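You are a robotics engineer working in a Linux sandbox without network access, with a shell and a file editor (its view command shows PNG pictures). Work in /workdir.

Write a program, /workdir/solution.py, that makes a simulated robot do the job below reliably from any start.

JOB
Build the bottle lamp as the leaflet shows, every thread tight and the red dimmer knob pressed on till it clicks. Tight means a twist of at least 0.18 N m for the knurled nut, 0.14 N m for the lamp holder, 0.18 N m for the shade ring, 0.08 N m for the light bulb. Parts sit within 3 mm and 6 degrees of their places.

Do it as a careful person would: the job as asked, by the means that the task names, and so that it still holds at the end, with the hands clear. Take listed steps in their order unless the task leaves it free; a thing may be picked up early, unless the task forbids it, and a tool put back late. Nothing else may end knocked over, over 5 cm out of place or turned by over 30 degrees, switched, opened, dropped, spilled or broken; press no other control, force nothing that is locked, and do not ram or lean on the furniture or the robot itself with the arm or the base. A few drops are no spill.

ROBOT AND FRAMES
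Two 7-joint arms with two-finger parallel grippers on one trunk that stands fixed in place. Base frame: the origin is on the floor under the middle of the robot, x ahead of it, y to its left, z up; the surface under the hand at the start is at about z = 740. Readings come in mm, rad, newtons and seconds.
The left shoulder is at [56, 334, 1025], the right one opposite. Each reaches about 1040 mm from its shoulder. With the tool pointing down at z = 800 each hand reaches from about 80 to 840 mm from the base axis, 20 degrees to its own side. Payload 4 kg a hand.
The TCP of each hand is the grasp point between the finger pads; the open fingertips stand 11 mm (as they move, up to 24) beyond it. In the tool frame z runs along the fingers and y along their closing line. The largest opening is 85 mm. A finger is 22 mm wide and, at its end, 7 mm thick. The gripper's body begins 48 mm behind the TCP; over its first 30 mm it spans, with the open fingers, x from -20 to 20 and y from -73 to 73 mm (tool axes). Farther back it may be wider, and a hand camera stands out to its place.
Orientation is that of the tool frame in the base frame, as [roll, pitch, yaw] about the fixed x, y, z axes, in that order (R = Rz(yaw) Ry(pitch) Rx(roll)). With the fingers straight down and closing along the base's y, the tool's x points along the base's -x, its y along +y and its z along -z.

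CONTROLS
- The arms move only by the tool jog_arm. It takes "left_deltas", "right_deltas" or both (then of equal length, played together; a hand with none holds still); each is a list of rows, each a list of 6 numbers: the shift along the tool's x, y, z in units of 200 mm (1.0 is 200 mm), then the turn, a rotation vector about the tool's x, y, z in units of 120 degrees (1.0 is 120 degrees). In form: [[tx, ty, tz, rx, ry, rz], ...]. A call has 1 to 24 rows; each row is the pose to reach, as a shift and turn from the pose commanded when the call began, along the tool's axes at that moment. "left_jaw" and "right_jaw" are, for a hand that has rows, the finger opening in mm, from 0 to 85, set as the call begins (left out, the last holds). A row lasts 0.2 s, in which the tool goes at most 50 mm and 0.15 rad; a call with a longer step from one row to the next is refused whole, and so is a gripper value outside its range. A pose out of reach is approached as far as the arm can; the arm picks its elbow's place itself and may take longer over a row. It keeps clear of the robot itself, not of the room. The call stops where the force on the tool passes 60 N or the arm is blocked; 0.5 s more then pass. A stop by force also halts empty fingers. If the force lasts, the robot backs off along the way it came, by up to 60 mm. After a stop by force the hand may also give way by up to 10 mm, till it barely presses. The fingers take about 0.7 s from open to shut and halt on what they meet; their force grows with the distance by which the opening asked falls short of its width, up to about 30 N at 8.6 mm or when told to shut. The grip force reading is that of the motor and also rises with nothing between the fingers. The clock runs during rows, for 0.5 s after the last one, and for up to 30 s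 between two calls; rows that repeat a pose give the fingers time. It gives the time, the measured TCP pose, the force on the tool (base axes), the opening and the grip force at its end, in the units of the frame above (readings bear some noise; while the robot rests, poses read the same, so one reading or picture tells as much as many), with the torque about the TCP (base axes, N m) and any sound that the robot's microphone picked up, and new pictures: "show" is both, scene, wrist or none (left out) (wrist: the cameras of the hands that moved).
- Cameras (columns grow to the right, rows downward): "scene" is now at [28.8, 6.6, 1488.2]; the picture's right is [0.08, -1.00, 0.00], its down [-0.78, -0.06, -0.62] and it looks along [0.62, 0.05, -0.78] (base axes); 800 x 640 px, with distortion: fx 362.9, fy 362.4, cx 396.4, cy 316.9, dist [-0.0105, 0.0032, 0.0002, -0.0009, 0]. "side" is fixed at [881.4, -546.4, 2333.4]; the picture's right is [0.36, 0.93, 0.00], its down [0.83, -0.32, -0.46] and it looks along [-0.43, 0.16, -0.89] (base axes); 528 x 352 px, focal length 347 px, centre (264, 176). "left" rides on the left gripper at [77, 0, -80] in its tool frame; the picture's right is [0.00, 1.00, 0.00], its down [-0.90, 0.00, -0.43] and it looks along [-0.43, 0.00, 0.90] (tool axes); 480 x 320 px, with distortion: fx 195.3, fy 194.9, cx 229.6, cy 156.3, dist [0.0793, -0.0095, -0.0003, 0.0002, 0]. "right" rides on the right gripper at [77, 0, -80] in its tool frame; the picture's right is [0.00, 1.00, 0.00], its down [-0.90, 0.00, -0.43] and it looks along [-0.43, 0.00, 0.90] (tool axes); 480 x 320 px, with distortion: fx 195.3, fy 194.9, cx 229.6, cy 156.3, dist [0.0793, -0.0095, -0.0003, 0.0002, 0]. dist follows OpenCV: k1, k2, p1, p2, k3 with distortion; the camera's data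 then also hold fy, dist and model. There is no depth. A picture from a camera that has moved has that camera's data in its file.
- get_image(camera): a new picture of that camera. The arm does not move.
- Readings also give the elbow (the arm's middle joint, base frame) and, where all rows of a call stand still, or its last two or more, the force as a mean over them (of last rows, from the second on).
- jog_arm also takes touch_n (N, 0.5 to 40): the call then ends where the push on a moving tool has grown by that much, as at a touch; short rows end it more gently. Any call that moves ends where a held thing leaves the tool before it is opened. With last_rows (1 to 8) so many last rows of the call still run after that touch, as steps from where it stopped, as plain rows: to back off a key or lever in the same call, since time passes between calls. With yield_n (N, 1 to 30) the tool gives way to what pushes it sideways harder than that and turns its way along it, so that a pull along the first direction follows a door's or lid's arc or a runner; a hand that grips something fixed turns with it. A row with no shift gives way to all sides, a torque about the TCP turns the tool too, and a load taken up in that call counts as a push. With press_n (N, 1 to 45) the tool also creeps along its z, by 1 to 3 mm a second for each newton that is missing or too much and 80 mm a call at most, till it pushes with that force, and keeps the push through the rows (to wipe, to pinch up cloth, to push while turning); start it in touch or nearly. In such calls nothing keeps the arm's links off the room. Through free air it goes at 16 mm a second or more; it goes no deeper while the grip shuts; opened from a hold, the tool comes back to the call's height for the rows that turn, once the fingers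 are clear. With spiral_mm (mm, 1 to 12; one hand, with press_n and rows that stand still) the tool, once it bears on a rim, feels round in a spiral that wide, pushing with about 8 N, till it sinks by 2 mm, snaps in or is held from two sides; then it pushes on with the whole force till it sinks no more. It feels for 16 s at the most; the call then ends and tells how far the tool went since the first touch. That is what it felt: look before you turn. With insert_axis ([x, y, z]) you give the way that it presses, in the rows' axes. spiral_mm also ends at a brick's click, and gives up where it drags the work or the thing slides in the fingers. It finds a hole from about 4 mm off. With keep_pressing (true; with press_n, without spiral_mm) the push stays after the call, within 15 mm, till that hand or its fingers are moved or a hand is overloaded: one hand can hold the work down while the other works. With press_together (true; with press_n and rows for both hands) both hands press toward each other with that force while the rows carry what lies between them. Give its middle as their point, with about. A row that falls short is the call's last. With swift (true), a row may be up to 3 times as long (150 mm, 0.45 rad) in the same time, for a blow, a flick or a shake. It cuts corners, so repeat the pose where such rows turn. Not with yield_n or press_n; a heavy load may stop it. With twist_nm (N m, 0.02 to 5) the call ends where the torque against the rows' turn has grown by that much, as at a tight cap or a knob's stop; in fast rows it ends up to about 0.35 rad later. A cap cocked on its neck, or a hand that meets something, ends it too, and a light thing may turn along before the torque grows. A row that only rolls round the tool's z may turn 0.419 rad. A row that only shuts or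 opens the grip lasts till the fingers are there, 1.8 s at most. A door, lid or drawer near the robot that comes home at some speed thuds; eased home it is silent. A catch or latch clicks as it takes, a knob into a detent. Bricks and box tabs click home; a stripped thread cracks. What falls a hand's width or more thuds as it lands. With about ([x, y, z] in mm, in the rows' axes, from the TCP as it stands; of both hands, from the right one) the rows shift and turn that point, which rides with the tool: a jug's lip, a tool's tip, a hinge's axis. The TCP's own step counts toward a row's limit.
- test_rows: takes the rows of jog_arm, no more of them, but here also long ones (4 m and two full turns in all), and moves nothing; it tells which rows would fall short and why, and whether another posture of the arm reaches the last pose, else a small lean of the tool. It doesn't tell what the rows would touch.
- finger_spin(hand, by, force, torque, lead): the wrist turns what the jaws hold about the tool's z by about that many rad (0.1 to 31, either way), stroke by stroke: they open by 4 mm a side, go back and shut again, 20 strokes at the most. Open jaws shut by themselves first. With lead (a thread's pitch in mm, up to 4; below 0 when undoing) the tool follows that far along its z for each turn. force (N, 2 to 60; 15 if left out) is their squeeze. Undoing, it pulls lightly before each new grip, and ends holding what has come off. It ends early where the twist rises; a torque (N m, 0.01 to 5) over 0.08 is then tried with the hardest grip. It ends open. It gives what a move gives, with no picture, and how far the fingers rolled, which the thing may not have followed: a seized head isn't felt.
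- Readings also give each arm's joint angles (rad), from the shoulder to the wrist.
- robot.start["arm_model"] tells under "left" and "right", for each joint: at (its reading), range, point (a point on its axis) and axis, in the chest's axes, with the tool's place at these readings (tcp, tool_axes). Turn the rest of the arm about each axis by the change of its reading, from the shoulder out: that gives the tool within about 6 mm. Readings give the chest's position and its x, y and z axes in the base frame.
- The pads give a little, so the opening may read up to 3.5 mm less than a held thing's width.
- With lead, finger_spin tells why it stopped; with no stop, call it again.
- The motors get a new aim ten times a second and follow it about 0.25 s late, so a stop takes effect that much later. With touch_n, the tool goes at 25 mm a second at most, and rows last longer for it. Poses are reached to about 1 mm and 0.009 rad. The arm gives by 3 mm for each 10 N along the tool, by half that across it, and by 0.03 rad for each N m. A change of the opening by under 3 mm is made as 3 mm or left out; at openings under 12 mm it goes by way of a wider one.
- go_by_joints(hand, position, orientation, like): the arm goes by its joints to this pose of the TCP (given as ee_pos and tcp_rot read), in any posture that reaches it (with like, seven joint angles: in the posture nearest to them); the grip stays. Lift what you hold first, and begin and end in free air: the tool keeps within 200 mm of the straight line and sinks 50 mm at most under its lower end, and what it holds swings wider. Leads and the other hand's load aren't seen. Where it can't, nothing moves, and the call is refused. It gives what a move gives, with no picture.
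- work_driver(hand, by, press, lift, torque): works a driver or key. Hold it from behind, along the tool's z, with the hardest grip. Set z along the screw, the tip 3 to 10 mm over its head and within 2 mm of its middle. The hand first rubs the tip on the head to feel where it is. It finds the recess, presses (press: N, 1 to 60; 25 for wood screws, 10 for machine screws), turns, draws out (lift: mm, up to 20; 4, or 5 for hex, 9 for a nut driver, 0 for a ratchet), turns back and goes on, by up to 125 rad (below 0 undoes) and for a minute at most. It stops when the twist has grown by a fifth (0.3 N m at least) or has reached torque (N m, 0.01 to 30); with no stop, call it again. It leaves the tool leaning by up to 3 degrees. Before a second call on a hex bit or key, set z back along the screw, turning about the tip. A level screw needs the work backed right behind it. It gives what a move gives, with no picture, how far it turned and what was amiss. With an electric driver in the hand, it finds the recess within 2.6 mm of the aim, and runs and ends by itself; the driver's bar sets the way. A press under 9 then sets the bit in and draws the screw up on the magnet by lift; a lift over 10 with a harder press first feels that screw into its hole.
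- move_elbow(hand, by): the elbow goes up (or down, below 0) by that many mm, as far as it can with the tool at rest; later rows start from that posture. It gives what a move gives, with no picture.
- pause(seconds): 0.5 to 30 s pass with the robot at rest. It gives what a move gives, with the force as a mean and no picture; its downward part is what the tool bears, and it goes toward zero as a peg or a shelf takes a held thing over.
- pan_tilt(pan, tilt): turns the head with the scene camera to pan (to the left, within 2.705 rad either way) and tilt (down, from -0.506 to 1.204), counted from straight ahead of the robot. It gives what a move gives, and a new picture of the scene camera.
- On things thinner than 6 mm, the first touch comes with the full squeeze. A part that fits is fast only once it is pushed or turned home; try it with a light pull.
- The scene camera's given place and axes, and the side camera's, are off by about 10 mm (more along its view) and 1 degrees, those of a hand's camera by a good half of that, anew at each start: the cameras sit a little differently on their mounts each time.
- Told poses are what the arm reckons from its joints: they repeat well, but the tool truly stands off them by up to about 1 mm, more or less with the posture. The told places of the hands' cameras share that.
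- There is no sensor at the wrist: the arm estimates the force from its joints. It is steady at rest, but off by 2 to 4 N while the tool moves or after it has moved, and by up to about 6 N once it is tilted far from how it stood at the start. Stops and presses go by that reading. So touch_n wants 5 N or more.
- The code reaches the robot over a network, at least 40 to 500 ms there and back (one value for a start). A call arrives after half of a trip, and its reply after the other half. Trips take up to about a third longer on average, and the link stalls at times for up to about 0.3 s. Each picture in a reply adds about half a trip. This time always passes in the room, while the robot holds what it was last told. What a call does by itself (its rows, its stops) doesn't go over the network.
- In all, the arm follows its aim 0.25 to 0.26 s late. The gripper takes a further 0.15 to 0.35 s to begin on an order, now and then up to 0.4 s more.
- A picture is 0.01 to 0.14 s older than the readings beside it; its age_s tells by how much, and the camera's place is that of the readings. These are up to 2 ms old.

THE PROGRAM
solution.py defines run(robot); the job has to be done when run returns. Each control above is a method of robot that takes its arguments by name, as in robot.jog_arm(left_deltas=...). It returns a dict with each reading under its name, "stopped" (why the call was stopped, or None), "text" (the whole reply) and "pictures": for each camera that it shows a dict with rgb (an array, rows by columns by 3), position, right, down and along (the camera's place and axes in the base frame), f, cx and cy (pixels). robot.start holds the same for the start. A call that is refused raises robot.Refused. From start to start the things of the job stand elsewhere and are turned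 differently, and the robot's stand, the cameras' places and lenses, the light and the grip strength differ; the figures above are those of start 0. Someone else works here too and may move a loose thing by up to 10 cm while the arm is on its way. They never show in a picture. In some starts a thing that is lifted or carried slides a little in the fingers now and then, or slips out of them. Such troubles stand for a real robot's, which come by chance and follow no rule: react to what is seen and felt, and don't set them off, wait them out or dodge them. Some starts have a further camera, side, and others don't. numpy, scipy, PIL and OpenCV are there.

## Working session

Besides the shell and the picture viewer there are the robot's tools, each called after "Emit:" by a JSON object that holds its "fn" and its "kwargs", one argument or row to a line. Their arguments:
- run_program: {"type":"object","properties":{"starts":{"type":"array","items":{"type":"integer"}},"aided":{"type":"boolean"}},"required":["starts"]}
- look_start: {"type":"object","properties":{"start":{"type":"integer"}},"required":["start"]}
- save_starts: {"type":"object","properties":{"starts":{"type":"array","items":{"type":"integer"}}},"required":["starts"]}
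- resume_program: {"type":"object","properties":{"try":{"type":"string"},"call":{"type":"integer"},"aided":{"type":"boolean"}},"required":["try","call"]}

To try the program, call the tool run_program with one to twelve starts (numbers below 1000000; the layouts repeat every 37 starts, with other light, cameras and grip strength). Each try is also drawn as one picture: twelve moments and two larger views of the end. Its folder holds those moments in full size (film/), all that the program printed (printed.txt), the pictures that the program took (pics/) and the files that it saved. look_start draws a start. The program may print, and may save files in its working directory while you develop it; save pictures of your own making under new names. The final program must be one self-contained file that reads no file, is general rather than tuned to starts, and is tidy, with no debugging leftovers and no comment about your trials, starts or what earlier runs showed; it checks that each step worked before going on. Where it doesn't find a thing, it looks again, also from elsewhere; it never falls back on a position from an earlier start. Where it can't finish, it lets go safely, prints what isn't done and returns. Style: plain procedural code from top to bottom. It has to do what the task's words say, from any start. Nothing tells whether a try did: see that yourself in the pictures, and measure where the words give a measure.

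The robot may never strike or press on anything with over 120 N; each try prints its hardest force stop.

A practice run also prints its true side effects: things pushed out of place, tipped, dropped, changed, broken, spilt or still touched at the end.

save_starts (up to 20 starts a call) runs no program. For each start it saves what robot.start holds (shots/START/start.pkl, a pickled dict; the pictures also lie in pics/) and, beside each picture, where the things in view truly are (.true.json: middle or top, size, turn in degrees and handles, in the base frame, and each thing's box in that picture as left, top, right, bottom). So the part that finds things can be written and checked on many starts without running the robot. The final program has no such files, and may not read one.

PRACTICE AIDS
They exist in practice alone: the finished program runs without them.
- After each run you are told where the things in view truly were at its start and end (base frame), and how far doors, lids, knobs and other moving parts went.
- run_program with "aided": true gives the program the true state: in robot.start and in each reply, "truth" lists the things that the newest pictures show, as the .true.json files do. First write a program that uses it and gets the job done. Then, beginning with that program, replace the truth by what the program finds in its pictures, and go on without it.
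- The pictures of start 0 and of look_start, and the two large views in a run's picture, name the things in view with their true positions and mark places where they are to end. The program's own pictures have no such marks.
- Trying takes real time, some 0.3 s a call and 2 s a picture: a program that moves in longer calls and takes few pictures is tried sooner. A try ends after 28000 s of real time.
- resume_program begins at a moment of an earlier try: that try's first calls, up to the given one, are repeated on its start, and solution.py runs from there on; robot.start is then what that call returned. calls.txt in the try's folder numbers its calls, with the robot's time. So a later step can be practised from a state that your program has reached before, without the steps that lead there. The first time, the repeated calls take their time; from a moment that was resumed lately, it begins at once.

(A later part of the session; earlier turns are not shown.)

```bash
cd /workdir && cat src/i_steps.py
```

```text
# ---------------------------------------------------------------- handling

def settle(hand, position, rot):
    """Moves straight to a pose and takes out what is left of the error."""
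    move(hand, position, rot, step=25.0)
    STATE["aim"][hand] = None
    if not STATE["reply"]["stopped"] and np.linalg.norm(pose(hand)[0] - position) > 0.4:
        move(hand, position, rot)
    if np.linalg.norm(pose(hand)[0] - position) > 3:
        raise StepFailed("the %s hand does not get to its pose" % hand)


def reach_down(hand, position, rot):
    """Lowers the open fingers round a part, and goes back if they meet something."""
    above = aim(hand)
    for _ in range(2):
        move(hand, position, rot, step=8.0, touch_n=8.0)
        if np.linalg.norm(pose(hand)[0] - position) < 2.5:
            return
    move(hand, *above)
    raise StepFailed("the fingers met something on their way down")


def grip(hand, name, place):
    """Shuts the fingers on a part and checks by their opening that they hold it."""
    jaw = opening(hand)
    if abs(set_jaw(hand, 0) - grip_width(name)) > 2.6:
        set_jaw(hand, jaw)
        return False
    position, rot = pose(hand)
    side = rot[:, 1]
    square = frame_along(unit(place["axis"] - side * (side @ place["axis"])), place["axis"])
    centre = place["centre"] - side * (side @ (place["centre"] - position))
    note_hold(hand, name, dict(carried(place, square), centre=centre), abs(place["axis"][2]) > 0.9999)
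    STATE["parts"].pop(name, None)
    return True


def pick(name, views, onward, least=-120.0):
    """Picks a loose part up in a way that suits what is to follow; gives the hand, or None if there is no such way."""
    for _ in range(3):
        grasp = plan_grasp(name, onward)
        if grasp is None or grasp["merit"] < least:
            return None
        hand, before = grasp["hand"], STATE["parts"][name]
        travel(hand, grasp["position"] + grasp["lift"], grasp["rot"], grasp["jaw"])
        views = views[-2:] + [look(hand)]
        if not track(name, views):
            raise StepFailed("it is no longer where it was")
        after = STATE["parts"][name]
        axis = after["axis"] * np.sign(after["axis"] @ before["axis"])
        change = after["centre"] - before["centre"]
        if np.linalg.norm(change) < 4 and abs(change[2]) < 1.2 and angle_between(axis, before["axis"]) < 5:
            break
    rot = frame_along(axis, before["axis"]) @ grasp["rot"]
    position = after["centre"] - rot @ grasp["hold"]["centre"]
    settle(hand, position + grasp["lift"], rot)
    reach_down(hand, position, rot)
    lift = grasp["lift"]
    if not grip(hand, name, carried(grasp["hold"], rot, position)):
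        shift(hand, lift)
        raise StepFailed("the fingers did not shut on it")
    if name != "foot" and apart(after["centre"], seat_of(name)["centre"]) < 20:
        lift = UP * max(lift[2], STEPS[name][1] + HOVER - underside(hand))
    shift(hand, lift, step=20.0)
    return hand


def underside(hand):
    return held_place(hand)["centre"][2] - half_height(STATE["held"][hand]["name"])


def release(hand, back=45.0):
    """Opens the fingers a little and draws them back from the part."""
    place = held_place(hand)
    name = STATE["held"].pop(hand)["name"]
    STATE["parts"][name] = place
    set_jaw(hand, grip_width(name) + 10)
    shift(hand, -back * aim(hand)[1][:, 2], step=25.0)


def set_down(hand):
    """Puts the held part on a free spot of the board."""
    name = STATE["held"][hand]["name"]
    merit, position, rot = plan_setting(hand, name, STATE["held"][hand])
    if not np.isfinite(merit):
        raise StepFailed("there is no free spot for it")
    travel(hand, position + 30 * UP, rot)
    move(hand, position - 5 * UP, rot, step=4.0, touch_n=10.0 if name == "foot" else 6.0)
    release(hand)


def pass_over(giver):
    """Passes the held part to the other hand, which then has it by its other end; gives that hand."""
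    taker, name = other_hand(giver), STATE["held"][giver]["name"]
    merit, giving, (position, rot) = plan_passing(giver, name, dict(STATE["held"][giver], axis=UP))
    if not np.isfinite(merit):
        raise StepFailed("the hands cannot meet")
    travel(giver, *giving)
    planned = giving[0] + giving[1] @ STATE["held"][giver]["centre"]
    position = position + see_hold(look(giver))["centre"] - planned
    STATE["parked"][giver] = True
    try:
        travel(taker, position - 110 * rot[:, 2], rot, grip_width(name) + 20)
        settle(taker, position - 35 * rot[:, 2], rot)
        reach_down(taker, position, rot)
        if not grip(taker, name, held_place(giver)):
            raise StepFailed("the other hand did not get hold of it")
        release(giver, 110.0)
        del STATE["parts"][name]
    finally:
        if giver in STATE["held"] and not STATE["parked"][taker]:
            move(taker, position - 110 * rot[:, 2], rot)
        STATE["parked"][giver] = False
    return taker


def fetch(name):
    """Picks a part up so that it can go onto the lamp, turning it over or moving it to a free spot first if need be."""
    for _ in range(3):
        views = [locate(name)]
        hand = pick(name, views, plan_placing, -60.0)
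        if hand:
            return hand
        flipped = name not in SYMMETRIC and STATE["parts"][name]["axis"][2] < -0.8
        hand = pick(name, views, plan_passing) if flipped else None
        hand = pass_over(hand) if hand else pick(name, views, plan_setting)
        if not hand:
            break
        set_down(hand)
    raise StepFailed("there is no way to pick it up")


# ---------------------------------------------------------------- building

def press_down(hand, push, axis, **options):
    jog(hand, [aim(hand)] * 4, press_n=push, insert_axis=unit(axis).tolist(), **options)


def lower_part(hand, name):
    """Slides the held part down to its seat or the start of its thread; tells whether it has come to rest there."""
    goal, searches, start = STEPS[name][0] + run_of(name), 0, pose(hand)[0]
    for _ in range(14):
        before = underside(hand)
        shift(hand, (goal - 4 - before) * UP, step=5.0, touch_n=6.0)
        stuck, left = before - underside(hand) < 1.5, underside(hand) - goal
        if left < (min(0.65 * (STEPS[name][1] - goal), 6.5) if stuck else 1.3):
            return left > -2.8 or name != "bulb"
        if stuck and searches < 2:
            press_down(hand, 8.0, aim(hand)[1].T @ -UP, spiral_mm=4.0)
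        searches += stuck
        if searches > 2 or apart(pose(hand)[0], start) > 7:
            break
    return False


def press_knob():
    """Presses on the knob with the shut fingers, harder each time, until it clicks."""
    top = STATE["parts"]["knob"]["centre"] + half_height("knob") * UP
    merit, hand, position, rot = plan_push(top)
    if not np.isfinite(merit):
        raise StepFailed("no hand gets at it")
    travel(hand, position + 25 * UP, rot, 30)
    see_lamp(look(hand))
    position[:2] += STATE["parts"]["knob"]["centre"][:2] - top[:2]
    set_jaw(hand, 0)
    settle(hand, position + 12 * UP, rot)
    for _ in range(3):
        if pose(hand)[0][2] > position[2] + 4:
            move(hand, position - 2 * UP, rot, step=3.0, touch_n=6.0)
    give = rot.T @ -UP * GIVE
    for push in (24.0, 35.0, 45.0):
        if not STATE["clicked"]:
            press_down(hand, push, give)
    if not STATE["clicked"]:
        shift(hand, 9.0 * rot @ give, step=1.0)
    move(hand, position + 25 * UP, rot, step=15.0)
    set_jaw(hand, 30)


def line_up(hand):
    """Brings the held part upright just above its place on the lamp, going by a picture of both."""
    name = STATE["held"][hand]["name"]
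    for _ in range(4):
        merit, position, rot = plan_placing(hand, name, STATE["held"][hand])
        if not np.isfinite(merit):
            break
        travel(hand, position + plan_peek(hand, position, rot), rot)
        view = look(hand)
        place = see_hold(view)
        try:
            see_lamp(view, posts_of(name, place))
        except LampMoved:
            continue
        if name == "knob" and not find_shaft([view], posts_of(name, place)):
            raise StepFailed("its shaft is not to be seen")
        if angle_between(place["axis"], UP) < 8:
            rot = frame_along(UP, place["axis"]) @ pose(hand)[1]
            centre = np.r_[seat_of(name)["centre"][:2], STEPS[name][1] + HOVER + half_height(name)]
            settle(hand, centre - rot @ STATE["held"][hand]["centre"], rot)
            return
    raise StepFailed("it cannot go onto the lamp as it is held")


def put_on(name):
    """Takes a part from the table to its seat on the lamp."""
    hand = fetch(name)
    for _ in range(3):
        line_up(hand)
        above = aim(hand)
        if lower_part(hand, name):
            release(hand)
            return
        move(hand, *above, step=15.0)
    raise StepFailed("it does not go down to its seat")


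def screw_down(name):
    """Grips a threaded part from above and turns it until the twist tells that it is tight."""
    run, pitch, twist, tips = THREADS[name]
    height = STATE["parts"][name]["centre"][2] - half_height(name) + tips + fingertip(grip_width(name))
    position = np.r_[seat_of(name)["centre"][:2], height]
    merit, hand, rot = plan_spin(position)
    if not np.isfinite(merit):
        raise StepFailed("no hand gets above it")
    travel(hand, position + 30 * UP, rot, grip_width(name) + 16)
    see_lamp(look(hand))
    position[:2] = seat_of(name)["centre"][:2]
    settle(hand, position + 30 * UP, rot)
    reach_down(hand, position, rot)
    tight = False
    for _ in range(2 + int(run / pitch / 2)):
        stopped = call("finger_spin", hand=hand, by=12.5, lead=pitch, torque=twist)["stopped"]
        tight = "twist" in (stopped or "")
        if stopped:
            break
    STATE["aim"][hand] = None
    shift(hand, (position[2] + 30 - pose(hand)[0][2]) * UP, jaw=grip_width(name) + 16, step=20.0)
    return tight


def fit_part(name):
    """One step of the leaflet: puts a part on, checks that it sits, and presses it home or tightens it if need be."""
    if STATE["lamp unsure"] or ease_at(STATE["parts"]["foot"]["centre"]) < -1:
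        ready_foot("foot")
    place = STATE["parts"].get(name)
    last = place["centre"] if place else STATE["lost at"].get(name)
    nearby = last is not None and apart(last, seat_of(name)["centre"]) < (20 if place else 60)
    if not nearby or see_on_lamp(name) is None:
        put_on(name)
        if see_on_lamp(name) is None and see_on_lamp(name) is None:
            raise StepFailed("it does not sit right on the lamp")
    if name == "knob" and not STATE["clicked"]:
        press_knob()
        if see_on_lamp(name) is None or not STATE["clicked"]:
            raise StepFailed("it has not clicked home")
    if name in THREADS:
        tight, rise = screw_down(name), see_on_lamp(name)
        if rise is None or rise > 2.5 or not tight:
            raise StepFailed("it is not screwed home yet")


def slide_lamp():
    """Takes the lamp by its bottle, or else its rod, and slides it along the board to where the hands get above it."""
    width = 2 * radius_of("bottle") if "bottle" in STATE["built"] else grip_width("foot")
    way, before = way_to_slide(), STATE["parts"]["foot"]["centre"]
    merit, hand, position, rot = plan_sliding(way, width + 26)
    if not np.isfinite(merit):
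        raise StepFailed("no hand gets hold of the lamp")
    travel(hand, position - 60 * rot[:, 2], rot, width + 26)
    see_lamp(look(hand))
    position += STATE["parts"]["foot"]["centre"] - before
    reach_down(hand, position, rot)
    if abs(set_jaw(hand, 0) - width) < 4:
        shift(hand, way, step=6.0)
    set_jaw(hand, width + 26)
    note_place("foot", upright(STATE["parts"]["foot"]["centre"] + (pose(hand)[0] - position) * [1, 1, 0]))
    shift(hand, -60 * rot[:, 2], step=20.0)


def ready_foot(name):
    """The leaflet's first step: sees that the foot stands within reach, and finds which way it is turned."""
    view = locate(name)
    if ease_at(STATE["parts"][name]["centre"]) < 2:
        if STATE["built"]:
            slide_lamp()
        elif pick(name, [view], plan_setting):
            free_hands()
        view = locate(name)
    top = np.r_[STATE["parts"][name]["centre"][:2], FOOT_TOP]
    if ease_at(top) < 0:
        raise StepFailed("the foot stands out of reach")
    views = [view, look_at(top, SHAFT_RADIUS, (280, 340, 420), 30 if STATE["built"] else 15)]
    if not find_shaft(views, part_posts([name, "knob"])):
        raise StepFailed("the dimmer is not to be seen")
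    if "carrier" in STATE["built"]:
        STATE["parts"]["carrier"]["spoke"] = find_spoke(views, "carrier", STATE["parts"]["carrier"])
    STATE["lamp unsure"] = False


# ---------------------------------------------------------------- the job

def free_hands():
    """Sets down what the hands hold, and opens fingers that have shut on nothing or on the rod."""
    for hand in HANDS:
        if hand not in STATE["held"] and opening(hand) < 14:
            set_jaw(hand, 30)
    for hand in list(STATE["held"]):
        set_down(hand)


def persist(step, name):
    """Tries a step until it has worked; tells whether it has."""
    STATE["looks"] = []
    for setbacks in range(8):
        STATE["setbacks"] = setbacks
        try:
            free_hands()
            step(name)
            return True
        except (StepFailed, STATE["robot"].Refused, ValueError, LookupError) as trouble:
            print("%s: %s" % (name, trouble))
    return False


def about_to_roll_off(name):
    place = STATE["parts"][name]
    return seen_from("board", place["centre"])[0] < -BOARD_HALF[0] and abs(place["axis"][2]) < 0.7


def check_table(_):
    """Takes a closer look at parts that the survey left in doubt, and moves those that might roll off the table onto the board."""
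    for name in STEPS if STATE["setbacks"] < 3 else ():
        if name not in STATE["parts"] or not convincing(name, STATE["parts"][name], 0.75) or about_to_roll_off(name):
            view = locate(name)
            if about_to_roll_off(name) and pick(name, [view], plan_setting):
                free_hands()


def leave_start(_):
    """Lifts both hands and takes them out to their sides, elbows up."""
    for hand in HANDS:
        move(hand, np.maximum(pose(hand)[0], [0, -2000, 1085]))
        unwind(hand)


def withdraw(_):
    for hand in HANDS:
        if not STATE["parked"][hand]:
            park(hand)


def run(robot):
    STATE.clear()
    STATE.update({"robot": robot, "reply": robot.start, "arms": {hand: arm_model(robot.start, hand) for hand in HANDS},
                  "aim": {}, "parked": dict.fromkeys(HANDS, False), "held": {}, "clicked": False,
                  "mounts": {}, "wood": {}, "pictures": {}, "parts": {}, "built": [], "fallen": set(), "lost at": {},
                  "surveyed": False, "lamp unsure": False, "setbacks": 0, "random": np.random.default_rng(1)})
    set_frame("board", 600.0, 0.0, 0.0)
    set_frame("leaflet", 2000.0, 0.0, 0.0)
    steps = [(leave_start, "start"), (survey, "survey"), (check_table, "table"), (ready_foot, "foot")]
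    steps += [(fit_part, name) for name in STEPS]
    while steps and persist(*steps[0]):
        steps.pop(0)
    persist(withdraw, "hands")
    print("Not done: " + ", ".join(name for _, name in steps) if steps else "The lamp is built.")
```

```bash
cd /workdir && cat src/g_world.py src/a_base.py
```

```text
# ---------------------------------------------------------------- what lies where

def part_posts(skip=()):
    return [post for name, place in STATE["parts"].items() if name not in skip for post in posts_of(name, place)]


def fixtures():
    """Posts for the bulb's stand and the pegs of the board."""
    stand = [(*on_board(-30 + x, -150 + y)[:2], 11.0, TABLE_Z, 765.0) for x in (-11, 11) for y in (-11, 11)]
    return stand + [(*on_board(-90, y)[:2], 4.5, TABLE_Z, 760.0) for y in (160, 230, 300)]


def obstacles(skip=()):
    """Posts for all that stands on the table; until it has been surveyed, one big post."""
    return part_posts(skip) + fixtures() if STATE["surveyed"] else [(600.0, 0.0, 600.0, TABLE_Z, 990.0)]


def lamp_parts():
    return ["foot"] + STATE["built"]


def loose_kin(name):
    """The parts, not yet on the lamp, that have the same colour as this one."""
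    return [other for other in LOOKS if LOOKS[other][0] == LOOKS[name][0] and other not in STATE["built"]]


def overlap(fits):
    return any(apart(a["centre"], b["centre"]) < 0.8 * (radius_of(m) + radius_of(n))
               for (m, a), (n, b) in itertools.combinations(fits.items(), 2))


def note_place(name, place):
    """Notes where a part is; what is built on the foot goes along with it."""
    STATE["parts"][name] = place
    for built in STATE["built"] if name == "foot" else []:
        before = STATE["parts"][built]
        STATE["parts"][built] = dict(before, centre=np.r_[seat_of(built)["centre"][:2], before["centre"][2]])


def seat_of(name):
    """The place of a part on the finished lamp, its spokes turned as the leaflet shows them from above."""
    centre = np.r_[STATE["parts"]["foot"]["centre"][:2], STEPS[name][0] + half_height(name)]
    guide = STATE["parts"]["carrier"]["spoke"] if name == "shade" else STATE["shaft"]
    return upright(centre + STATE["shaft"] * (name == "knob"), heading(guide) + 45)


def run_of(name):
    """How far above its seat a part rests before it is screwed or pressed home."""
    return THREADS[name][0] if name in THREADS else 2.0 * (name == "knob")


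# ---------------------------------------------------------------- looking

def look(hand):
    STATE["pictures"][hand] = call("get_image", camera=hand)["pictures"][hand]
    STATE["aim"][hand] = None
    return make_view(STATE["pictures"][hand], hand, pose(hand), opening(hand))


def look_at(target, radius, distances, slant, skip=()):
    """Takes a picture of the surroundings of a point, about slant off the vertical.

    It is taken from where little hides the point, the table is behind it, and it has not just been seen from.
    """
    azimuths, tilts, distances = combinations(np.arange(-180, 180, 20), (-10, 10, 30, 45, 60, 80), distances)
    rots = tool_rot(azimuths, tilts)
    rays = rots @ CAMERA_AXES[:, 2]
    eyes, bearings = target - distances[:, None] * rays, unit(rays[:, :2])
    positions, posts = eyes - rots @ CAMERA_PLACE, obstacles()
    seen = 1 - hidden(eyes[:, None], target + circle(radius, 8), part_posts(skip)).mean(1)
    backed = on_table(target + rays * (TABLE_Z - target[2]) / rays[:, 2:])
    stale = sum(np.maximum(bearings @ bearing, 0) for point, bearing in STATE["looks"] if np.linalg.norm(point - target) < 30)
    merits = 50 * seen + 10 * backed - 15 * stale - 0.4 * np.abs(np.abs(tilts - 25.5) - slant) - 0.06 * distances + jitter(len(rots))
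    choices = []
    for hand in HANDS:
        gaps = clearance(hand, positions, rots, 85, posts)
        way = np.linalg.norm(positions - pose(hand)[0], axis=1) + 300 * STATE["parked"][hand]
        total = merits + np.where(gaps > 10, np.minimum(gaps, 28), -np.inf) + reach_merit(hand, [positions], rots) - 0.012 * way
        choices.append((total.max(), hand, total.argmax()))
    merit, hand, best = max(choices)
    if not np.isfinite(merit):
        raise StepFailed("no hand gets a look at it")
    STATE["looks"].append((target, bearings[best]))
    travel(hand, positions[best], rots[best], 85)
    return look(hand)


def survey(_):
    """Looks over the table with both hands, calibrates their cameras and notes where the parts lie."""
    views = []
    for hand, side in zip(HANDS, (1, -1)):
        for eye, azimuth, tilt, jaw in (((520, 290, 1165), 0, 25, 85), ((440, 150, 1130), -60, 8, 40),
                                        ((560, 260, 1150), -75, 50, 85), ((450, 240, 1150), 40, 25, 55)):
            rot = tool_rot(side * azimuth, tilt)
            travel(hand, np.array(eye) * [1, side, 1] - rot @ CAMERA_PLACE, rot, jaw)
            views.append(look(hand))
    calibrate(views)
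    find_leaflet(views)
    find_parts(views)
    if "foot" not in STATE["parts"]:
        hunt("foot")
    STATE["surveyed"] = True


def find_parts(views):
    """Notes the places of all parts, sharing out the spots among those of one colour."""
    for kin in dict.fromkeys(tuple(loose_kin(name)) for name in LOOKS):
        blockers = part_posts()
        fits = [search(views, name, on_board(50, 0), (270, 600), blockers, 2 + len(kin)) + [None] for name in kin]
        shares = [{name: fit for name, fit in zip(kin, share) if fit} for share in itertools.product(*fits)]
        STATE["parts"].update(max((share for share in shares if not overlap(share)),
                                  key=lambda share: sum(fit["merit"] for fit in share.values())))


def review(view, near, skip):
    """Notes which loose parts round a point have been moved."""
    for name, place in list(STATE["parts"].items()):
        if name not in lamp_parts() + skip and apart(place["centre"], near) < 220:
            blockers = part_posts([name])
            weight, colour, _ = evidence(view, name, place["centre"], place["axis"], level_moves(4.0), blockers)
            if weight > 0.3 and colour.max() < 0.2:
                for fit in search([view], name, place["centre"], (120, 120), blockers, 2)[:1]:
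                    if convincing(name, fit):
                        STATE["parts"][name] = fit


def inspect(name):
    """Looks closely at where a part is thought to be and notes which one lies there and how.

    Gives the view if it is this part.
    """
    place, kin = STATE["parts"][name], loose_kin(name)
    skip = lamp_parts() if name == "foot" else [other for other in kin if other in STATE["parts"]
                                                and apart(STATE["parts"][other]["centre"], place["centre"]) < 15]
    spot = place["centre"] - UP * (90 if name == "foot" else 0)
    view = look_at(spot, radius_of(name), 1.5 * size_of(name) + np.array([160, 220, 300]), 35, skip)
    review(view, spot, skip)
    blockers = part_posts(skip)
    fits = [(other, fit) for other in kin for tilt in LOOKS[other][1] for fit in fit_at([view], other, spot, tilt, blockers)]
    fits.append((name, polish([view], name, place["centre"], place["axis"], blockers)))
    found, fit = max(fits, key=lambda entry: entry[1]["merit"] * (1.08 if entry[0] == name else 1.0))
    if found == name and convincing(name, fit):
        note_place(name, fit)
        return view
    STATE["lost at"][name] = spot
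    if name != "foot":
        del STATE["parts"][name]
    if convincing(found, fit):
        STATE["lost at"][name] = STATE["parts"].get(found, place)["centre"]
        STATE["parts"][found] = fit
    return None


def hunt(name):
    """Looks over the table, from where a part was last seen outward, and gives a close view of it."""
    last, refuted = np.r_[STATE["lost at"].get(name, on_board(0, 0))[:2], BOARD_Z], []
    spots = sorted((on_board(x, y) for x in (-110, 130) for y in (-450, -270, -90, 90, 270, 450)), key=lambda spot: apart(spot, last))
    for spot in [last, last] + spots:
        try:
            view = look_at(spot, 70.0, (300, 370, 450), 15)
        except StepFailed:
            continue
        blockers = part_posts(lamp_parts() if name == "foot" else [name])
        for fit in search([view], name, spot, (190, 190), blockers, 6)[:2]:
            if convincing(name, fit, 0.7) and all(apart(fit["centre"], other) > 15 for other in refuted):
                note_place(name, fit)
                close = inspect(name)
                if close:
                    return close
                refuted.append(fit["centre"])
    raise StepFailed("it is nowhere to be seen")


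def locate(name):
    """Makes sure where a loose part lies and gives a close view of it."""
    return (inspect(name) if name in STATE["parts"] else None) or hunt(name)


def track(name, views):
    """Fits a loose part anew with the last of these views added; tells whether it is still there."""
    place = STATE["parts"][name]
    blockers = blocking(views, place["centre"], 2 * size_of(name), part_posts([name]))
    centre = best_move(views[-1:], name, place["centre"], place["axis"], level_moves(7.0), blockers)[1]
    fits = [polish(views, name, start, place["axis"], blockers) for start in (place["centre"], centre)]
    fit = max(fits, key=lambda fit: fit["score"])
    last = rated(views[-1:], name, fit["centre"], fit["axis"], blockers)
    there = last["score"] > 0.2 or last["edges"] > 0.55
    if there:
        note_place(name, fit)
    return there


def see_lamp(view, blockers=(), skip=()):
    """Fits the foot with all that is built on it to a view and notes where it stands."""
    foot = STATE["parts"]["foot"]
    expected = np.r_[foot["centre"][:2], eye_of(view)[0][2] - 170]
    section = np.vstack([raised(SHAPES[name], STATE["parts"][name]["centre"][2] - expected[2])
                         for name in lamp_parts() if name != "knob" and name not in skip])
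    for reach in (0, 120):
        tries = [slide(view, section, expected + [x, y, 0], UP, 12.0, blockers) for x, y in disc(reach, 17.0)]
        starts = [expected] + [start for _, start in sorted(tries, key=lambda entry: -entry[0])[:4]]
        centre, _, support = max((refine([view], section, start, UP, (3, 3, 0), blockers=blockers) for start in starts),
                                 key=lambda fit: fit[2])
        if support > 0.52 and apart(centre, expected) < 5:
            break
    moved = apart(centre, expected) > 10
    if support < (0.5 if moved else 0.35):
        STATE["lamp unsure"] = True
        raise StepFailed("the lamp is not where it was")
    note_place("foot", dict(foot, centre=np.r_[centre[:2], foot["centre"][2]]))
    if moved:
        raise LampMoved("the lamp has been moved")


def see_hold(view):
    """Fits the held part to a view, in case it has slid or swung in the fingers since it was picked up."""
    hand, (position, rot) = view["hand"], view["tool"]
    hold = STATE["held"][hand]
    name, side = hold["name"], rot[:, 1]
    guess, height = carried(hold, rot, position), np.mean(GRIPS[name][:2]) - half_height(name)
    pivot = guess["centre"] + height * guess["axis"]
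    across = unit(np.cross(pivot - eye_of(view)[0], side))
    frame = np.array([side, across, np.cross(side, across)]).T

    def fit_from(centre, axis, depth, lean):
        centre, axis, support = refine([view], raised(SHAPES[name], -height), centre + height * axis, axis,
                                       (0.2, 2.0, depth), (lean, 0), (2.0, 1.25, 1.25), frame=frame)
        return support - 0.004 * angle_between(axis, guess["axis"]), centre - height * axis, axis

    moves = np.arange(-10, 10.1, 0.5)[:, None] * across
    axes = Rotation.from_rotvec(np.radians([0, -3, 3, -7, 7, -15, 15, -25, 25])[:, None] * side).apply(guess["axis"])
    tries = [(*best_move([view], name, pivot - height * axis, axis, moves), axis) for axis in axes]
    starts = [(pivot - height * axis, axis) for axis in axes[:3]] + [entry[1:] for entry in sorted(tries, key=lambda entry: -entry[0])[:3]]
    free = max((fit_from(centre, axis, 0.8, 4.0) for centre, axis in starts), key=lambda fit: fit[0])
    firm = fit_from(guess["centre"], guess["axis"], 0, 0 if hold["stood"] else 1.0)
    support, centre, axis = free if free[0] > firm[0] + (0.06 if name == "shade" else 0.12) else firm
    if support < 0.22:
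        raise StepFailed("it cannot be made out in the fingers")
    place = {"centre": centre, "axis": axis, "spoke": frame_along(axis, guess["axis"]) @ guess["spoke"]}
    note_hold(hand, name, place, hold["stood"])
    return place


def note_hold(hand, name, place, stood):
    """Notes a part in the tool frame, and whether it stood upright when it was gripped, which makes its tilt sure."""
    position, rot = pose(hand)
    hold = carried(place, rot.T, -rot.T @ position)
    STATE["held"][hand] = dict(hold, name=name, stood=stood, spheres=spheres_of(name, hold))


def held_place(hand):
    position, rot = pose(hand)
    return carried(STATE["held"][hand], rot, position)


def see_on_lamp(name):
    """Looks for a part on the lamp and notes it there; gives how far it is above its seat, or None if it is not seated."""
    seat, others = seat_of(name), [other for other in lamp_parts() if other != name]
    loose = name in ("knob", "shade")
    view = look_at(seat["centre"], radius_of(name) + 4, 1.5 * size_of(name) + np.array([160, 220, 300]), 0 if name == "shade" else 60, [name])
    hiding = posts_of(name, seat)
    see_lamp(view, hiding[-1:] if name == "shade" else hiding, [name])
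    seat = seat_of(name)
    blockers = [post for other in others for post in posts_of(other, STATE["parts"][other], 0.5)]
    blockers = [] if name == "shade" else blocking([view], seat["centre"], 3 * size_of(name), blockers + part_posts(others + [name]))
    rises = np.arange(-2.0, STEPS[name][1] - STEPS[name][0] + 6, 0.5)
    fits = []
    for moves, price in ((rises[rises < run_of(name) + 3, None] * UP, 1.0), (rises[:, None] * UP, 0.7)):
        centre = best_move([view], name, seat["centre"], UP, level_moves(9.0) if loose else moves, blockers)[1]
        centre = refine([view], SHAPES[name], centre, UP, (3, 3, 0) if loose else (0, 0, 2), blockers=blockers)[0]
        fits.append((price, rated([view], name, centre, UP, blockers)))
    fit = max(fits, key=lambda entry: entry[0] * entry[1]["score"])[1]
    if name in STATE["built"]:
        STATE["built"].remove(name)
    if fit["score"] < 0.2 and fit["edges"] < 0.55:
        STATE["parts"].pop(name, None)
        STATE["lost at"][name] = seat["centre"]
        return None
    spoke = find_spoke([view], name, fit, blockers) if name in SPOKED else fit["spoke"]
    STATE["parts"][name] = dict(fit, spoke=spoke)
    rise = fit["centre"][2] - seat["centre"][2]
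    if apart(fit["centre"], seat["centre"]) > (2.0 if name == "shade" else 4.5) or rise > run_of(name) + 3.5:
        return None
    STATE["built"].append(name)
    STATE["parts"][name] = upright(seat["centre"] + np.clip(rise, 0, run_of(name)) * UP, heading(spoke))
    return rise
"""Builds the bottle lamp of the leaflet with two arms and their hand cameras.

Lengths are in mm and angles in degrees unless a name says otherwise.
"""
import itertools
import re

import cv2
import numpy as np
from scipy.optimize import least_squares
from scipy.spatial.transform import Rotation

UP = np.array([0.0, 0.0, 1.0])
HANDS = ("left", "right")
TABLE_Z = 740.0
BOARD_Z = 749.0
BOARD_HALF = (170.0, 430.0)
FOOT_TOP = 777.0
SHAFT_RADIUS = 52.0
TRAVEL_Z = 915.0
HOVER = 12.0
GIVE = np.array([0.15, 0.15, 0.3])  # mm that the arm gives along the tool's axes for each newton

# The leaflet's steps: the height of each part's underside on the lamp, and the top of what it goes onto.
STEPS = {
    "knob": (777.0, 786.0), "cup": (777.0, 978.0), "bottle": (781.5, 978.0), "collar": (873.5, 978.0),
    "cap": (893.5, 978.0), "yellow bead": (906.5, 978.0), "spacer": (928.5, 978.0), "green bead": (938.5, 978.0),
    "nut": (956.5, 978.0), "holder": (970.0, 978.0), "carrier": (992.0, 1022.0), "ring": (1001.0, 1022.0),
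    "bulb": (1003.0, 1022.0), "shade": (995.0, 1072.0),
}

# How far each thread runs, its pitch, the twist (N m) for it, and how high above the part's underside the fingertips go.
THREADS = {"nut": (10.0, 1.5, 0.26, 2.5), "holder": (5.0, 1.5, 0.21, 27.0), "ring": (6.0, 2.0, 0.26, 2.5),
           "bulb": (8.0, 2.5, 0.12, 35.0)}

# The stretch of each part, from its underside, that the pads hold, and the best angle between tool and axis.
GRIPS = {
    "foot": (165, 195, 55), "knob": (3, 14, 25), "cup": (0.5, 12.5, 55), "bottle": (92, 120, 35), "collar": (0.5, 13, 30),
    "cap": (0.5, 9.5, 30), "yellow bead": (9, 13, 30), "spacer": (0.5, 9.5, 30), "green bead": (7, 11, 30),
    "nut": (0.5, 10.5, 20), "holder": (25, 52, 30), "carrier": (0.5, 8.5, 10), "ring": (0.5, 11.5, 20),
    "bulb": (46, 50, -35), "shade": (100, 110, 25),
}

STATE = {}


class StepFailed(Exception):
    """A step did not work out; the caller may try it again."""


class LampMoved(StepFailed):
    """The lamp was found elsewhere than expected, and its new place has been noted."""


# ---------------------------------------------------------------- geometry

def unit(v):
    v = np.asarray(v, float)
    return v / np.maximum(np.linalg.norm(v, axis=-1, keepdims=True), 1e-12)


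def wrap(angle):
    return (np.asarray(angle) + 180.0) % 360.0 - 180.0


def heading(v):
    return float(np.degrees(np.arctan2(v[1], v[0])))


def level(angle):
    return np.array([np.cos(np.radians(angle)), np.sin(np.radians(angle)), 0.0])


def angle_between(a, b):
    return float(np.degrees(np.arccos(np.clip(unit(a) @ unit(b), -1, 1))))


def tool_rot(azimuth, tilt=0.0, roll=0.0):
    """Tool pointing down with its camera toward azimuth; tilt swings the fingers that way."""
    angles = np.stack(np.broadcast_arrays(azimuth, roll, -np.asarray(tilt, float)), -1)
    return Rotation.from_euler("ZXY", angles, degrees=True).as_matrix() @ np.diag([1.0, -1.0, -1.0])


def turned_by(angles):
    """Rotations about the upward direction."""
    return Rotation.from_rotvec(np.radians(angles)[..., None] * UP).as_matrix()


def frame_along(axis, start=UP):
    """The least rotation that takes the direction start to axis."""
    cross = np.cross(start, axis)
    if np.linalg.norm(cross) < 1e-9:
        return np.eye(3) if axis @ start > 0 else np.diag([1.0, -1.0, -1.0])
    return Rotation.from_rotvec(unit(cross) * np.arctan2(np.linalg.norm(cross), axis @ start)).as_matrix()


def leaning(azimuth, tilt):
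    return level(azimuth) * np.sin(np.radians(tilt)) + UP * np.cos(np.radians(tilt))


def apart(a, b):
    """Level distance between points."""
    return np.linalg.norm(np.asarray(a)[..., :2] - np.asarray(b)[..., :2], axis=-1)


def circle(radius, count):
    return radius * np.array([level(angle) for angle in np.arange(count) * 360 / count])


def combinations(*values):
    return [grid.ravel().astype(float) for grid in np.meshgrid(*values, indexing="ij")]


def jitter(count):
    """Noise for the merits of choices, so that a step that is tried again is done in another way."""
    return 3.0 * min(STATE["setbacks"], 3) * STATE["random"].random(count)
```

```bash
cd /workdir && cat src/b_motion.py
```

```text
# ---------------------------------------------------------------- the robot's calls

def call(control, **arguments):
    """Calls the robot, keeps its readings, and notices a click, a catch letting go, or a part leaving the fingers."""
    reply = getattr(STATE["robot"], control)(**arguments)
    if "left_ee_pos" in reply:
        STATE["reply"] = reply
    for sound in re.findall("snap|click|pop", " ".join(re.findall("^heard.*", reply["text"], re.M))):
        STATE["clicked"] = sound != "pop"
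    for hand, hold in list(STATE["held"].items()):
        if opening(hand) < grip_width(hold["name"]) / 2 or hand + " hand): the held thing left" in (reply["stopped"] or ""):
            del STATE["held"][hand]
            STATE["fallen"].add(hold["name"])
            STATE["lost at"][hold["name"]] = pose(hand)[0]
            raise StepFailed("it slipped out of the fingers")
    return reply


def pose(hand):
    reply = STATE["reply"]
    return (np.array(reply[hand + "_ee_pos"], float),
            Rotation.from_euler("xyz", reply[hand + "_tcp_rot"]).as_matrix())


def opening(hand):
    return float(STATE["reply"][hand + "_grip_width"])


def other_hand(hand):
    return HANDS[1 - HANDS.index(hand)]


def jog(hand, poses, jaw=None, **options):
    """Plays up to 24 poses, each a position and an orientation, in one call."""
    origin, axes = STATE["aim"].get(hand) or pose(hand)
    rows = [np.r_[axes.T @ (p - origin) / 200.0,
                  Rotation.from_matrix(axes.T @ r).as_rotvec() / np.radians(120)].tolist() for p, r in poses]
    options[hand + "_deltas"] = rows
    if jaw is not None:
        options[hand + "_jaw"] = float(np.clip(jaw, 0, 85))
    reply = call("jog_arm", **options)
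    position, rot = pose(hand)
    arrived = (np.linalg.norm(position - poses[-1][0]) < 2.5 and not reply["stopped"] and "press_n" not in options
               and Rotation.from_matrix(rot.T @ poses[-1][1]).magnitude() < 0.025)
    STATE["aim"][hand] = poses[-1] if arrived else None
    return arrived


def aim(hand):
    """The pose that the hand was last told to hold."""
    return STATE["aim"].get(hand) or pose(hand)


def line(start, end, step=45.0, turn=7.5):
    """Evenly spaced poses after start up to end."""
    rotvec = Rotation.from_matrix(start[1].T @ end[1]).as_rotvec()
    count = max(1, int(np.ceil(max(np.linalg.norm(end[0] - start[0]) / step, np.degrees(np.linalg.norm(rotvec)) / turn))))
    return [(start[0] + (end[0] - start[0]) * s, start[1] @ Rotation.from_rotvec(rotvec * s).as_matrix())
            for s in np.arange(1, count + 1) / count]


def play(hand, poses, jaw=None, **options):
    """Plays any number of poses; tells whether the hand got to the last one."""
    for first in range(0, len(poses), 24):
        if not jog(hand, poses[first:first + 24], jaw, **options):
            gap = np.linalg.norm(pose(hand)[0] - poses[first:first + 24][-1][0])
            if STATE["reply"]["stopped"] or gap > 8 or first + 24 >= len(poses):
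                return False
        jaw = None
    return True


def move(hand, position, rot=None, jaw=None, step=45.0, **options):
    start = aim(hand)
    end = (np.asarray(position, float), start[1] if rot is None else rot)
    return play(hand, line(start, end, step), jaw, **options)


def shift(hand, by, **options):
    return move(hand, aim(hand)[0] + np.asarray(by, float), **options)


def set_jaw(hand, width):
    jog(hand, [aim(hand)], width)
    return opening(hand)


# ---------------------------------------------------------------- reach

def arm_model(start, hand):
    model = start["arm_model"][hand]
    chest, axes = np.array(start["chest position"]), np.array(start["chest axes"]).T
    points = np.array(model["point"]) @ axes.T + chest
    tcp = axes @ np.array(model["tcp"]) + chest
    return {"at": np.array(model["at"]), "range": np.array(model["range"]), "points": points, "tcp": tcp,
            "axes": unit(np.array(model["axis"]) @ axes.T),
            "rot": Rotation.from_matrix(axes @ np.array(model["tool_axes"]).T).as_matrix(),
            "shoulder": np.array([points[0, 0], points[0, 1], points[1, 2]]),
            "upper": np.linalg.norm(points[3] - points[1]), "fore": np.linalg.norm(points[5] - points[3]),
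            "wrist": np.linalg.norm(tcp - points[5])}


def forward(hand, joints):
    """Tool positions and orientations for rows of joint angles (rad)."""
    arm = STATE["arms"][hand]
    rots, offsets = np.tile(np.eye(3), (len(joints), 1, 1)), np.zeros((len(joints), 3))
    for point, axis, angles in zip(arm["points"], arm["axes"], (joints - arm["at"]).T):
        turns = Rotation.from_rotvec(axis * angles[:, None]).as_matrix()
        offsets = offsets + (rots @ (point - turns @ point)[..., None])[..., 0]
        rots = rots @ turns
    return rots @ arm["tcp"] + offsets, rots @ arm["rot"]


def elbow_up(hand, positions, rots):
    """Elbows, wrists and joint angles (rad) in the arm's usual posture, with the elbow at its highest."""
    arm = STATE["arms"][hand]
    wrists = positions - arm["wrist"] * rots[:, :, 2]
    out = wrists - arm["shoulder"]
    span, flat = np.linalg.norm(out, axis=1), np.hypot(out[:, 0], out[:, 1])
    upper, fore = arm["upper"], arm["fore"]
    bend = np.arccos(np.clip((span ** 2 - upper ** 2 - fore ** 2) / (2 * upper * fore), -1, 1))
    lean = np.arctan2(flat, out[:, 2]) - np.arctan2(fore * np.sin(bend), upper + fore * np.cos(bend))
    swing = np.arctan2(out[:, 1], out[:, 0])
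    ahead = np.stack([np.cos(swing), np.sin(swing), 0 * swing], 1)
    elbows = arm["shoulder"] + upper * (ahead * np.sin(lean)[:, None] + UP * np.cos(lean)[:, None])
    forearm = Rotation.from_euler("ZY", np.stack([swing, lean + bend], 1)).as_matrix()
    local = forearm.transpose(0, 2, 1) @ rots @ np.diag([-1.0, -1.0, 1.0])
    pitch = np.arccos(np.clip(local[:, 2, 2], -1, 1))
    twist, spin = np.arctan2(local[:, 1, 2], local[:, 0, 2]), np.arctan2(local[:, 2, 1], -local[:, 2, 0])
    mirror = 1.0 if hand == "left" else -1.0
    return elbows, wrists, np.stack([-mirror * swing, lean, 0 * lean, bend, mirror * twist, pitch, mirror * spin], 1)


def reach_margin(hand, positions, rots):
    """How far (about rad) each pose stays inside the comfortable joint ranges; below 0 it is not used."""
    _, wrists, joints = elbow_up(hand, positions, rots)
    arm = STATE["arms"][hand]
    span = np.linalg.norm(wrists - arm["shoulder"], axis=1)
    inward = wrists[:, 1] * (-1.0 if hand == "left" else 1.0)
    return np.min([(arm["upper"] + arm["fore"] - 12 - span) / 80, 2.42 - joints[:, 3], 1.95 - joints[:, 5],
                   joints[:, 5] - 0.2, 2.75 - np.abs(joints[:, 6]), 2.5 - np.abs(joints[:, 4]),
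                   2.0 - np.abs(joints[:, 0]), joints[:, 1] + 0.7,
                   (np.hypot(wrists[:, 0], wrists[:, 1]) - 230) / 100, (230 - inward) / 100], axis=0)


def reach_merit(hand, stations, rots):
    """For each orientation, how easily the arm serves all its stations: up to 10, or -inf."""
    margin = np.min([reach_margin(hand, positions, rots) for positions in stations], axis=0)
    return np.where(margin > 0, 40 * np.minimum(margin, 0.25), -np.inf)


def usual_joints(hand, place):
    return elbow_up(hand, place[0][None], place[1][None])[2][0]


# ---------------------------------------------------------------- clearance

def fingertip(width):
    """How far the fingertips stand beyond the TCP at this opening."""
    return 24.0 - 57.15 + np.sqrt(57.15 ** 2 - (width / 2 - 5.5) ** 2)


def hand_spheres(width):
    """Spheres (x, y, z, radius in the tool frame) that stand for the hand; the first 24 are its fingers."""
    half, tip = width / 2, fingertip(width)
    fingers = [(x, side * (half + out), tip - back, radius) for side in (-1, 1)
               for out, back, radius, xs in ((3.7, 3.5, 3.7, (-7.3, 0, 7.3)), (7, 12, 7, (-4.5, 0, 4.5)),
                                             (7, 22, 7.5, (-4.5, 0, 4.5)), (9, 33, 9, (-5, 0, 5))) for x in xs]
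    links = [(x, side * y, z, radius) for side in (-1, 1) for x in (-6, 6)
             for y, z, radius in ((half + 14, tip - 47, 13), (half / 2 + 34, tip - 62, 14),
                                  (half / 4 + 48, -60, 15), (half / 2 + 15, -55, 14))]
    body = [(0, y, -68, 20) for y in (-30, 0, 30)] + [(0, 0, -122, 42)] + [(0, 0, z, 47) for z in (-165, -210, -260, -309)]
    box = [(-47, y, z, 12) for y in (-13, 13) for z in (-91, -112)] + [(-54, y, -85, 4) for y in (-18, 0, 18)]
    camera = [(80, y, -100, 21) for y in (-6, 6)] + [(52, 0, -115, 10)] + [(62, y, -156, 22) for y in (-28, 0, 28)]
    return np.array(fingers + links + body + box + camera, float)


def seen_from(thing, points):
    """Level coordinates of points in the frame of the board or the leaflet."""
    return np.moveaxis((np.asarray(points)[..., :2] - STATE[thing]["centre"]) @ STATE[thing]["axes"], -1, 0)


def floor_height(points):
    """Height of the board or the table under these points."""
    x, y = seen_from("board", points)
    return np.where((np.abs(x) <= BOARD_HALF[0]) & (np.abs(y) <= BOARD_HALF[1]), BOARD_Z, TABLE_Z)


def corner_gap(a, b):
    """Distance from a solid that is bounded two ways, given how far outside each bound a point lies."""
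    return np.hypot(np.maximum(a, 0), np.maximum(b, 0)) + np.minimum(np.maximum(a, b), 0)


def post_gaps(centres, radii, posts):
    """Gaps, up to 40, between spheres and upright posts (x, y, radius, bottom, top)."""
    x, y, z = np.moveaxis(centres, -1, 0).astype(np.float32)
    gaps = np.zeros_like(x) + (radii + 40).astype(np.float32)
    near = np.max(radii) + 40
    low, high = centres.reshape(-1, 3).min(0) - near, centres.reshape(-1, 3).max(0) + near
    for px, py, radius, bottom, top in np.asarray(posts, np.float32):
        if low[0] - radius < px < high[0] + radius and low[1] - radius < py < high[1] + radius and low[2] < top and bottom < high[2]:
            gaps = np.minimum(gaps, corner_gap(np.hypot(x - px, y - py) - radius, np.maximum(z - top, bottom - z)))
    return gaps - radii


def floor_gaps(centres, radii):
    x, y = seen_from("board", centres)
    beside = np.maximum(np.abs(x) - BOARD_HALF[0], np.abs(y) - BOARD_HALF[1])
    return np.minimum(centres[..., 2] - TABLE_Z, corner_gap(beside, centres[..., 2] - BOARD_Z)) - radii


def thing_gaps(centres, radii, posts):
    """Gaps between spheres and the posts, the leaflet, and the cloths at either end of the table."""
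    x, y = seen_from("board", centres)
    behind, along = seen_from("leaflet", centres)
    height = centres[..., 2]
    cloths = np.max([np.where(y > 0, 460, 500) - np.abs(y), 50 - x, height - 800], axis=0)
    leaflet = np.max([0.5 * (height - TABLE_Z) - 0.866 * behind - 3, height - 1012, np.abs(along) - 225], axis=0)
    return np.minimum(np.minimum(cloths, leaflet) - radii, post_gaps(centres, radii, posts))


def placed(spheres, positions, rots):
    return positions[:, None] + spheres[:, :3] @ rots.transpose(0, 2, 1), spheres[:, 3]


def hand_gaps(positions, rots, width, posts):
    """Least gaps of the fingers to the floor, of the fingers to things, and of the rest of the hand to either."""
    fingers, rest = (placed(spheres, positions, rots) for spheres in np.split(hand_spheres(width), [24]))
    return (floor_gaps(*fingers).min(1), thing_gaps(*fingers, posts).min(1),
            np.minimum(floor_gaps(*rest), thing_gaps(*rest, posts)).min(1))


def forearm_gaps(hand, positions, rots, posts):
    elbows, wrists, _ = elbow_up(hand, positions, rots)
    centres = wrists[:, None] + (elbows - wrists)[:, None] * np.array([0.2, 0.4, 0.6, 0.8, 1.0])[:, None]
    return np.minimum(floor_gaps(centres, 62.0), thing_gaps(centres, np.full(5, 62.0), posts)).min(1)


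def clearance(hand, positions, rots, width, posts):
    """Least gap of the hand, its load and the forearm to anything."""
    gaps = [*hand_gaps(positions, rots, width, posts), forearm_gaps(hand, positions, rots, posts)]
    if hand in STATE["held"]:
        load = placed(STATE["held"][hand]["spheres"], positions, rots)
        gaps.append(np.minimum(floor_gaps(*load), thing_gaps(*load, posts)).min(1))
    return np.min(gaps, axis=0)


# ---------------------------------------------------------------- travel

def stacked(poses):
    return np.array([p for p, _ in poses]), np.array([r for _, r in poses])


def joint_line(hand, start, end):
    """Closely spaced poses of the tool as the joints go evenly from one pose to the other."""
    joints = [usual_joints(hand, start), usual_joints(hand, end)]
    share = np.linspace(0, 1, 8 + int(25 * np.abs(joints[1] - joints[0]).max()))[:, None]
    positions, rots = forward(hand, joints[0] + share * (joints[1] - joints[0]))
    positions += (start[0] - positions[0]) * (1 - share) + (end[0] - positions[-1]) * share
    return list(zip(positions[1:-1], rots[1:-1])) + [end]


def thin_out(start, poses):
    """Poses along the same path, as far apart as rows may be."""
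    positions, rots = stacked([start] + poses)
    turns = Rotation.from_matrix(rots[:-1].transpose(0, 2, 1) @ rots[1:]).as_rotvec()
    steps = np.maximum(np.linalg.norm(np.diff(positions, axis=0), axis=1) / 46, np.linalg.norm(turns, axis=1) / 0.138)
    way = np.r_[0, np.cumsum(steps + 1e-9)]
    rows = []
    for mark in np.linspace(0, way[-1], int(np.ceil(way[-1])) + 1)[1:-1]:
        k = np.searchsorted(way, mark) - 1
        share = (mark - way[k]) / (way[k + 1] - way[k])
        rows.append((positions[k] + share * (positions[k + 1] - positions[k]),
                     rots[k] @ Rotation.from_rotvec(share * turns[k]).as_matrix()))
    return rows + [poses[-1]]


def plan_path(hand, goal, width):
    """A short path in three legs (up, across, down) that is in reach and keeps clear of things."""
    start, posts = aim(hand), obstacles()
    shoulder = STATE["arms"][hand]["shoulder"]
    ends = clearance(hand, *stacked([start, goal]), width, posts)
    far = np.linalg.norm((goal[0] - start[0])[:2]) > 120

    def risk(poses):
        positions, rots = stacked(poses)
        gaps = clearance(hand, positions, rots, width, posts)
        usual = np.minimum(ends[0] - 2 + 0.15 * np.linalg.norm(positions - start[0], axis=1),
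                           ends[1] - 2 + 0.15 * np.linalg.norm(positions - goal[0], axis=1))
        if (gaps < np.minimum(usual - 2, 5.0)).any():
            return np.inf
        return 25.0 * max(0.0, (np.minimum(usual, 24.0) - gaps).max())

    def legs(end):
        inward = unit((shoulder - end[0]) * [1, 1, 0])
        back = unit(-end[1][:, 2] * [1, 1, 0])
        lowest = min(0.0, reach_margin(hand, *stacked([end]))[0]) - 0.05
        asides = (0 * UP, 70 * back, 100 * inward, 200 * inward, -100 * inward)
        found = [(0.0, [end])]
        for first in (50 * UP, -50 * end[1][:, 2], *circle(55.0, 8)):
            for rise, aside in itertools.product((0, 60, 130, 210, 290, 370), asides):
                knee, top = (end[0] + first, end[1]), (end[0] + first + rise * UP + aside, end[1])
                poses = [end] + line(end, knee, 12.0) + line(knee, top, 12.0)
                if top[0][2] < 1260 and reach_margin(hand, *stacked(poses)).min() > lowest:
                    found.append((np.linalg.norm(first) + rise + np.linalg.norm(aside) + risk(poses), poses))
            found = [(cost, poses) for cost, poses in found if np.isfinite(cost)]
            if len(found) > 4:
                break
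        return [(cost + 4 * far * max(0.0, TRAVEL_Z - poses[-1][0][2]), poses) for cost, poses in found]

    ups, downs = legs(start), legs(goal)
    routes = sorted(((a + b + np.linalg.norm(up[-1][0] - down[-1][0]), up, down) for a, up in ups for b, down in downs),
                    key=lambda route: route[0])
    best, best_cost = None, np.inf
    for cost, up, down in routes[:40] + routes[40::max(1, len(routes) // 120)]:
        if cost >= best_cost:
            break
        across = joint_line(hand, up[-1], down[-1])
        cost += risk(across[::2] + across[-1:])
        if cost < best_cost:
            best, best_cost = up + across + down[::-1], cost
    return best


def raise_elbow(hand):
    lack = elbow_up(hand, *stacked([pose(hand)]))[0][0, 2] - STATE["reply"][hand + "_elbow"][2]
    if lack > 25:
        STATE["aim"][hand] = None
        call("move_elbow", hand=hand, by=float(min(lack + 20, 400)))


def follow(hand, position, rot, jaw=None):
    """Takes the hand along a clear path toward a pose; tells whether it got there."""
    path = plan_path(hand, (position, rot), max(opening(hand), jaw or 0))
    if path is None:
        raise StepFailed("no clear way for the %s hand" % hand)
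    play(hand, thin_out(path[0], path), jaw)
    if STATE["reply"]["stopped"]:
        raise StepFailed("the %s hand was stopped on its way" % hand)
    raise_elbow(hand)
    now = pose(hand)
    return np.linalg.norm(now[0] - position) < 4 and Rotation.from_matrix(now[1].T @ rot).magnitude() < 0.06


def rest_pose(hand):
    return np.array([370.0, 500.0 if hand == "left" else -500.0, 1060.0]), tool_rot(0.0)


def unwind(hand):
    """Takes the hand to its resting place by the joints, if the arm is not in its usual posture there already."""
    position, rot = rest_pose(hand)
    joints = usual_joints(hand, (position, rot))
    if np.abs(STATE["reply"][hand + "_joint angles"] - joints).max() > 0.7 or np.linalg.norm(pose(hand)[0] - position) > 30:
        STATE["aim"][hand] = None
        call("go_by_joints", hand=hand, position=(position + 25 * UP).tolist(),
             orientation=Rotation.from_matrix(rot).as_euler("xyz").tolist(), like=joints.tolist())
    STATE["parked"][hand] = True


def park(hand):
    """Takes a hand out to its side, where it is not in the other one's way."""
    position, rot = rest_pose(hand)
    if not follow(hand, position, rot):
        follow(hand, position, pose(hand)[1])
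    if np.linalg.norm(pose(hand)[0] - position) > 150:
        raise StepFailed("the %s hand does not get out of the way" % hand)
    unwind(hand)


def travel(hand, position, rot, jaw=None):
    """Takes the hand to a pose, by way of its resting place if the arm's posture does not get there."""
    if not STATE["parked"][other_hand(hand)]:
        park(other_hand(hand))
    for _ in range(2):
        STATE["parked"][hand] = False
        if follow(hand, position, rot, jaw):
            return
        park(hand)
    raise StepFailed("the %s hand does not get to its pose" % hand)
```

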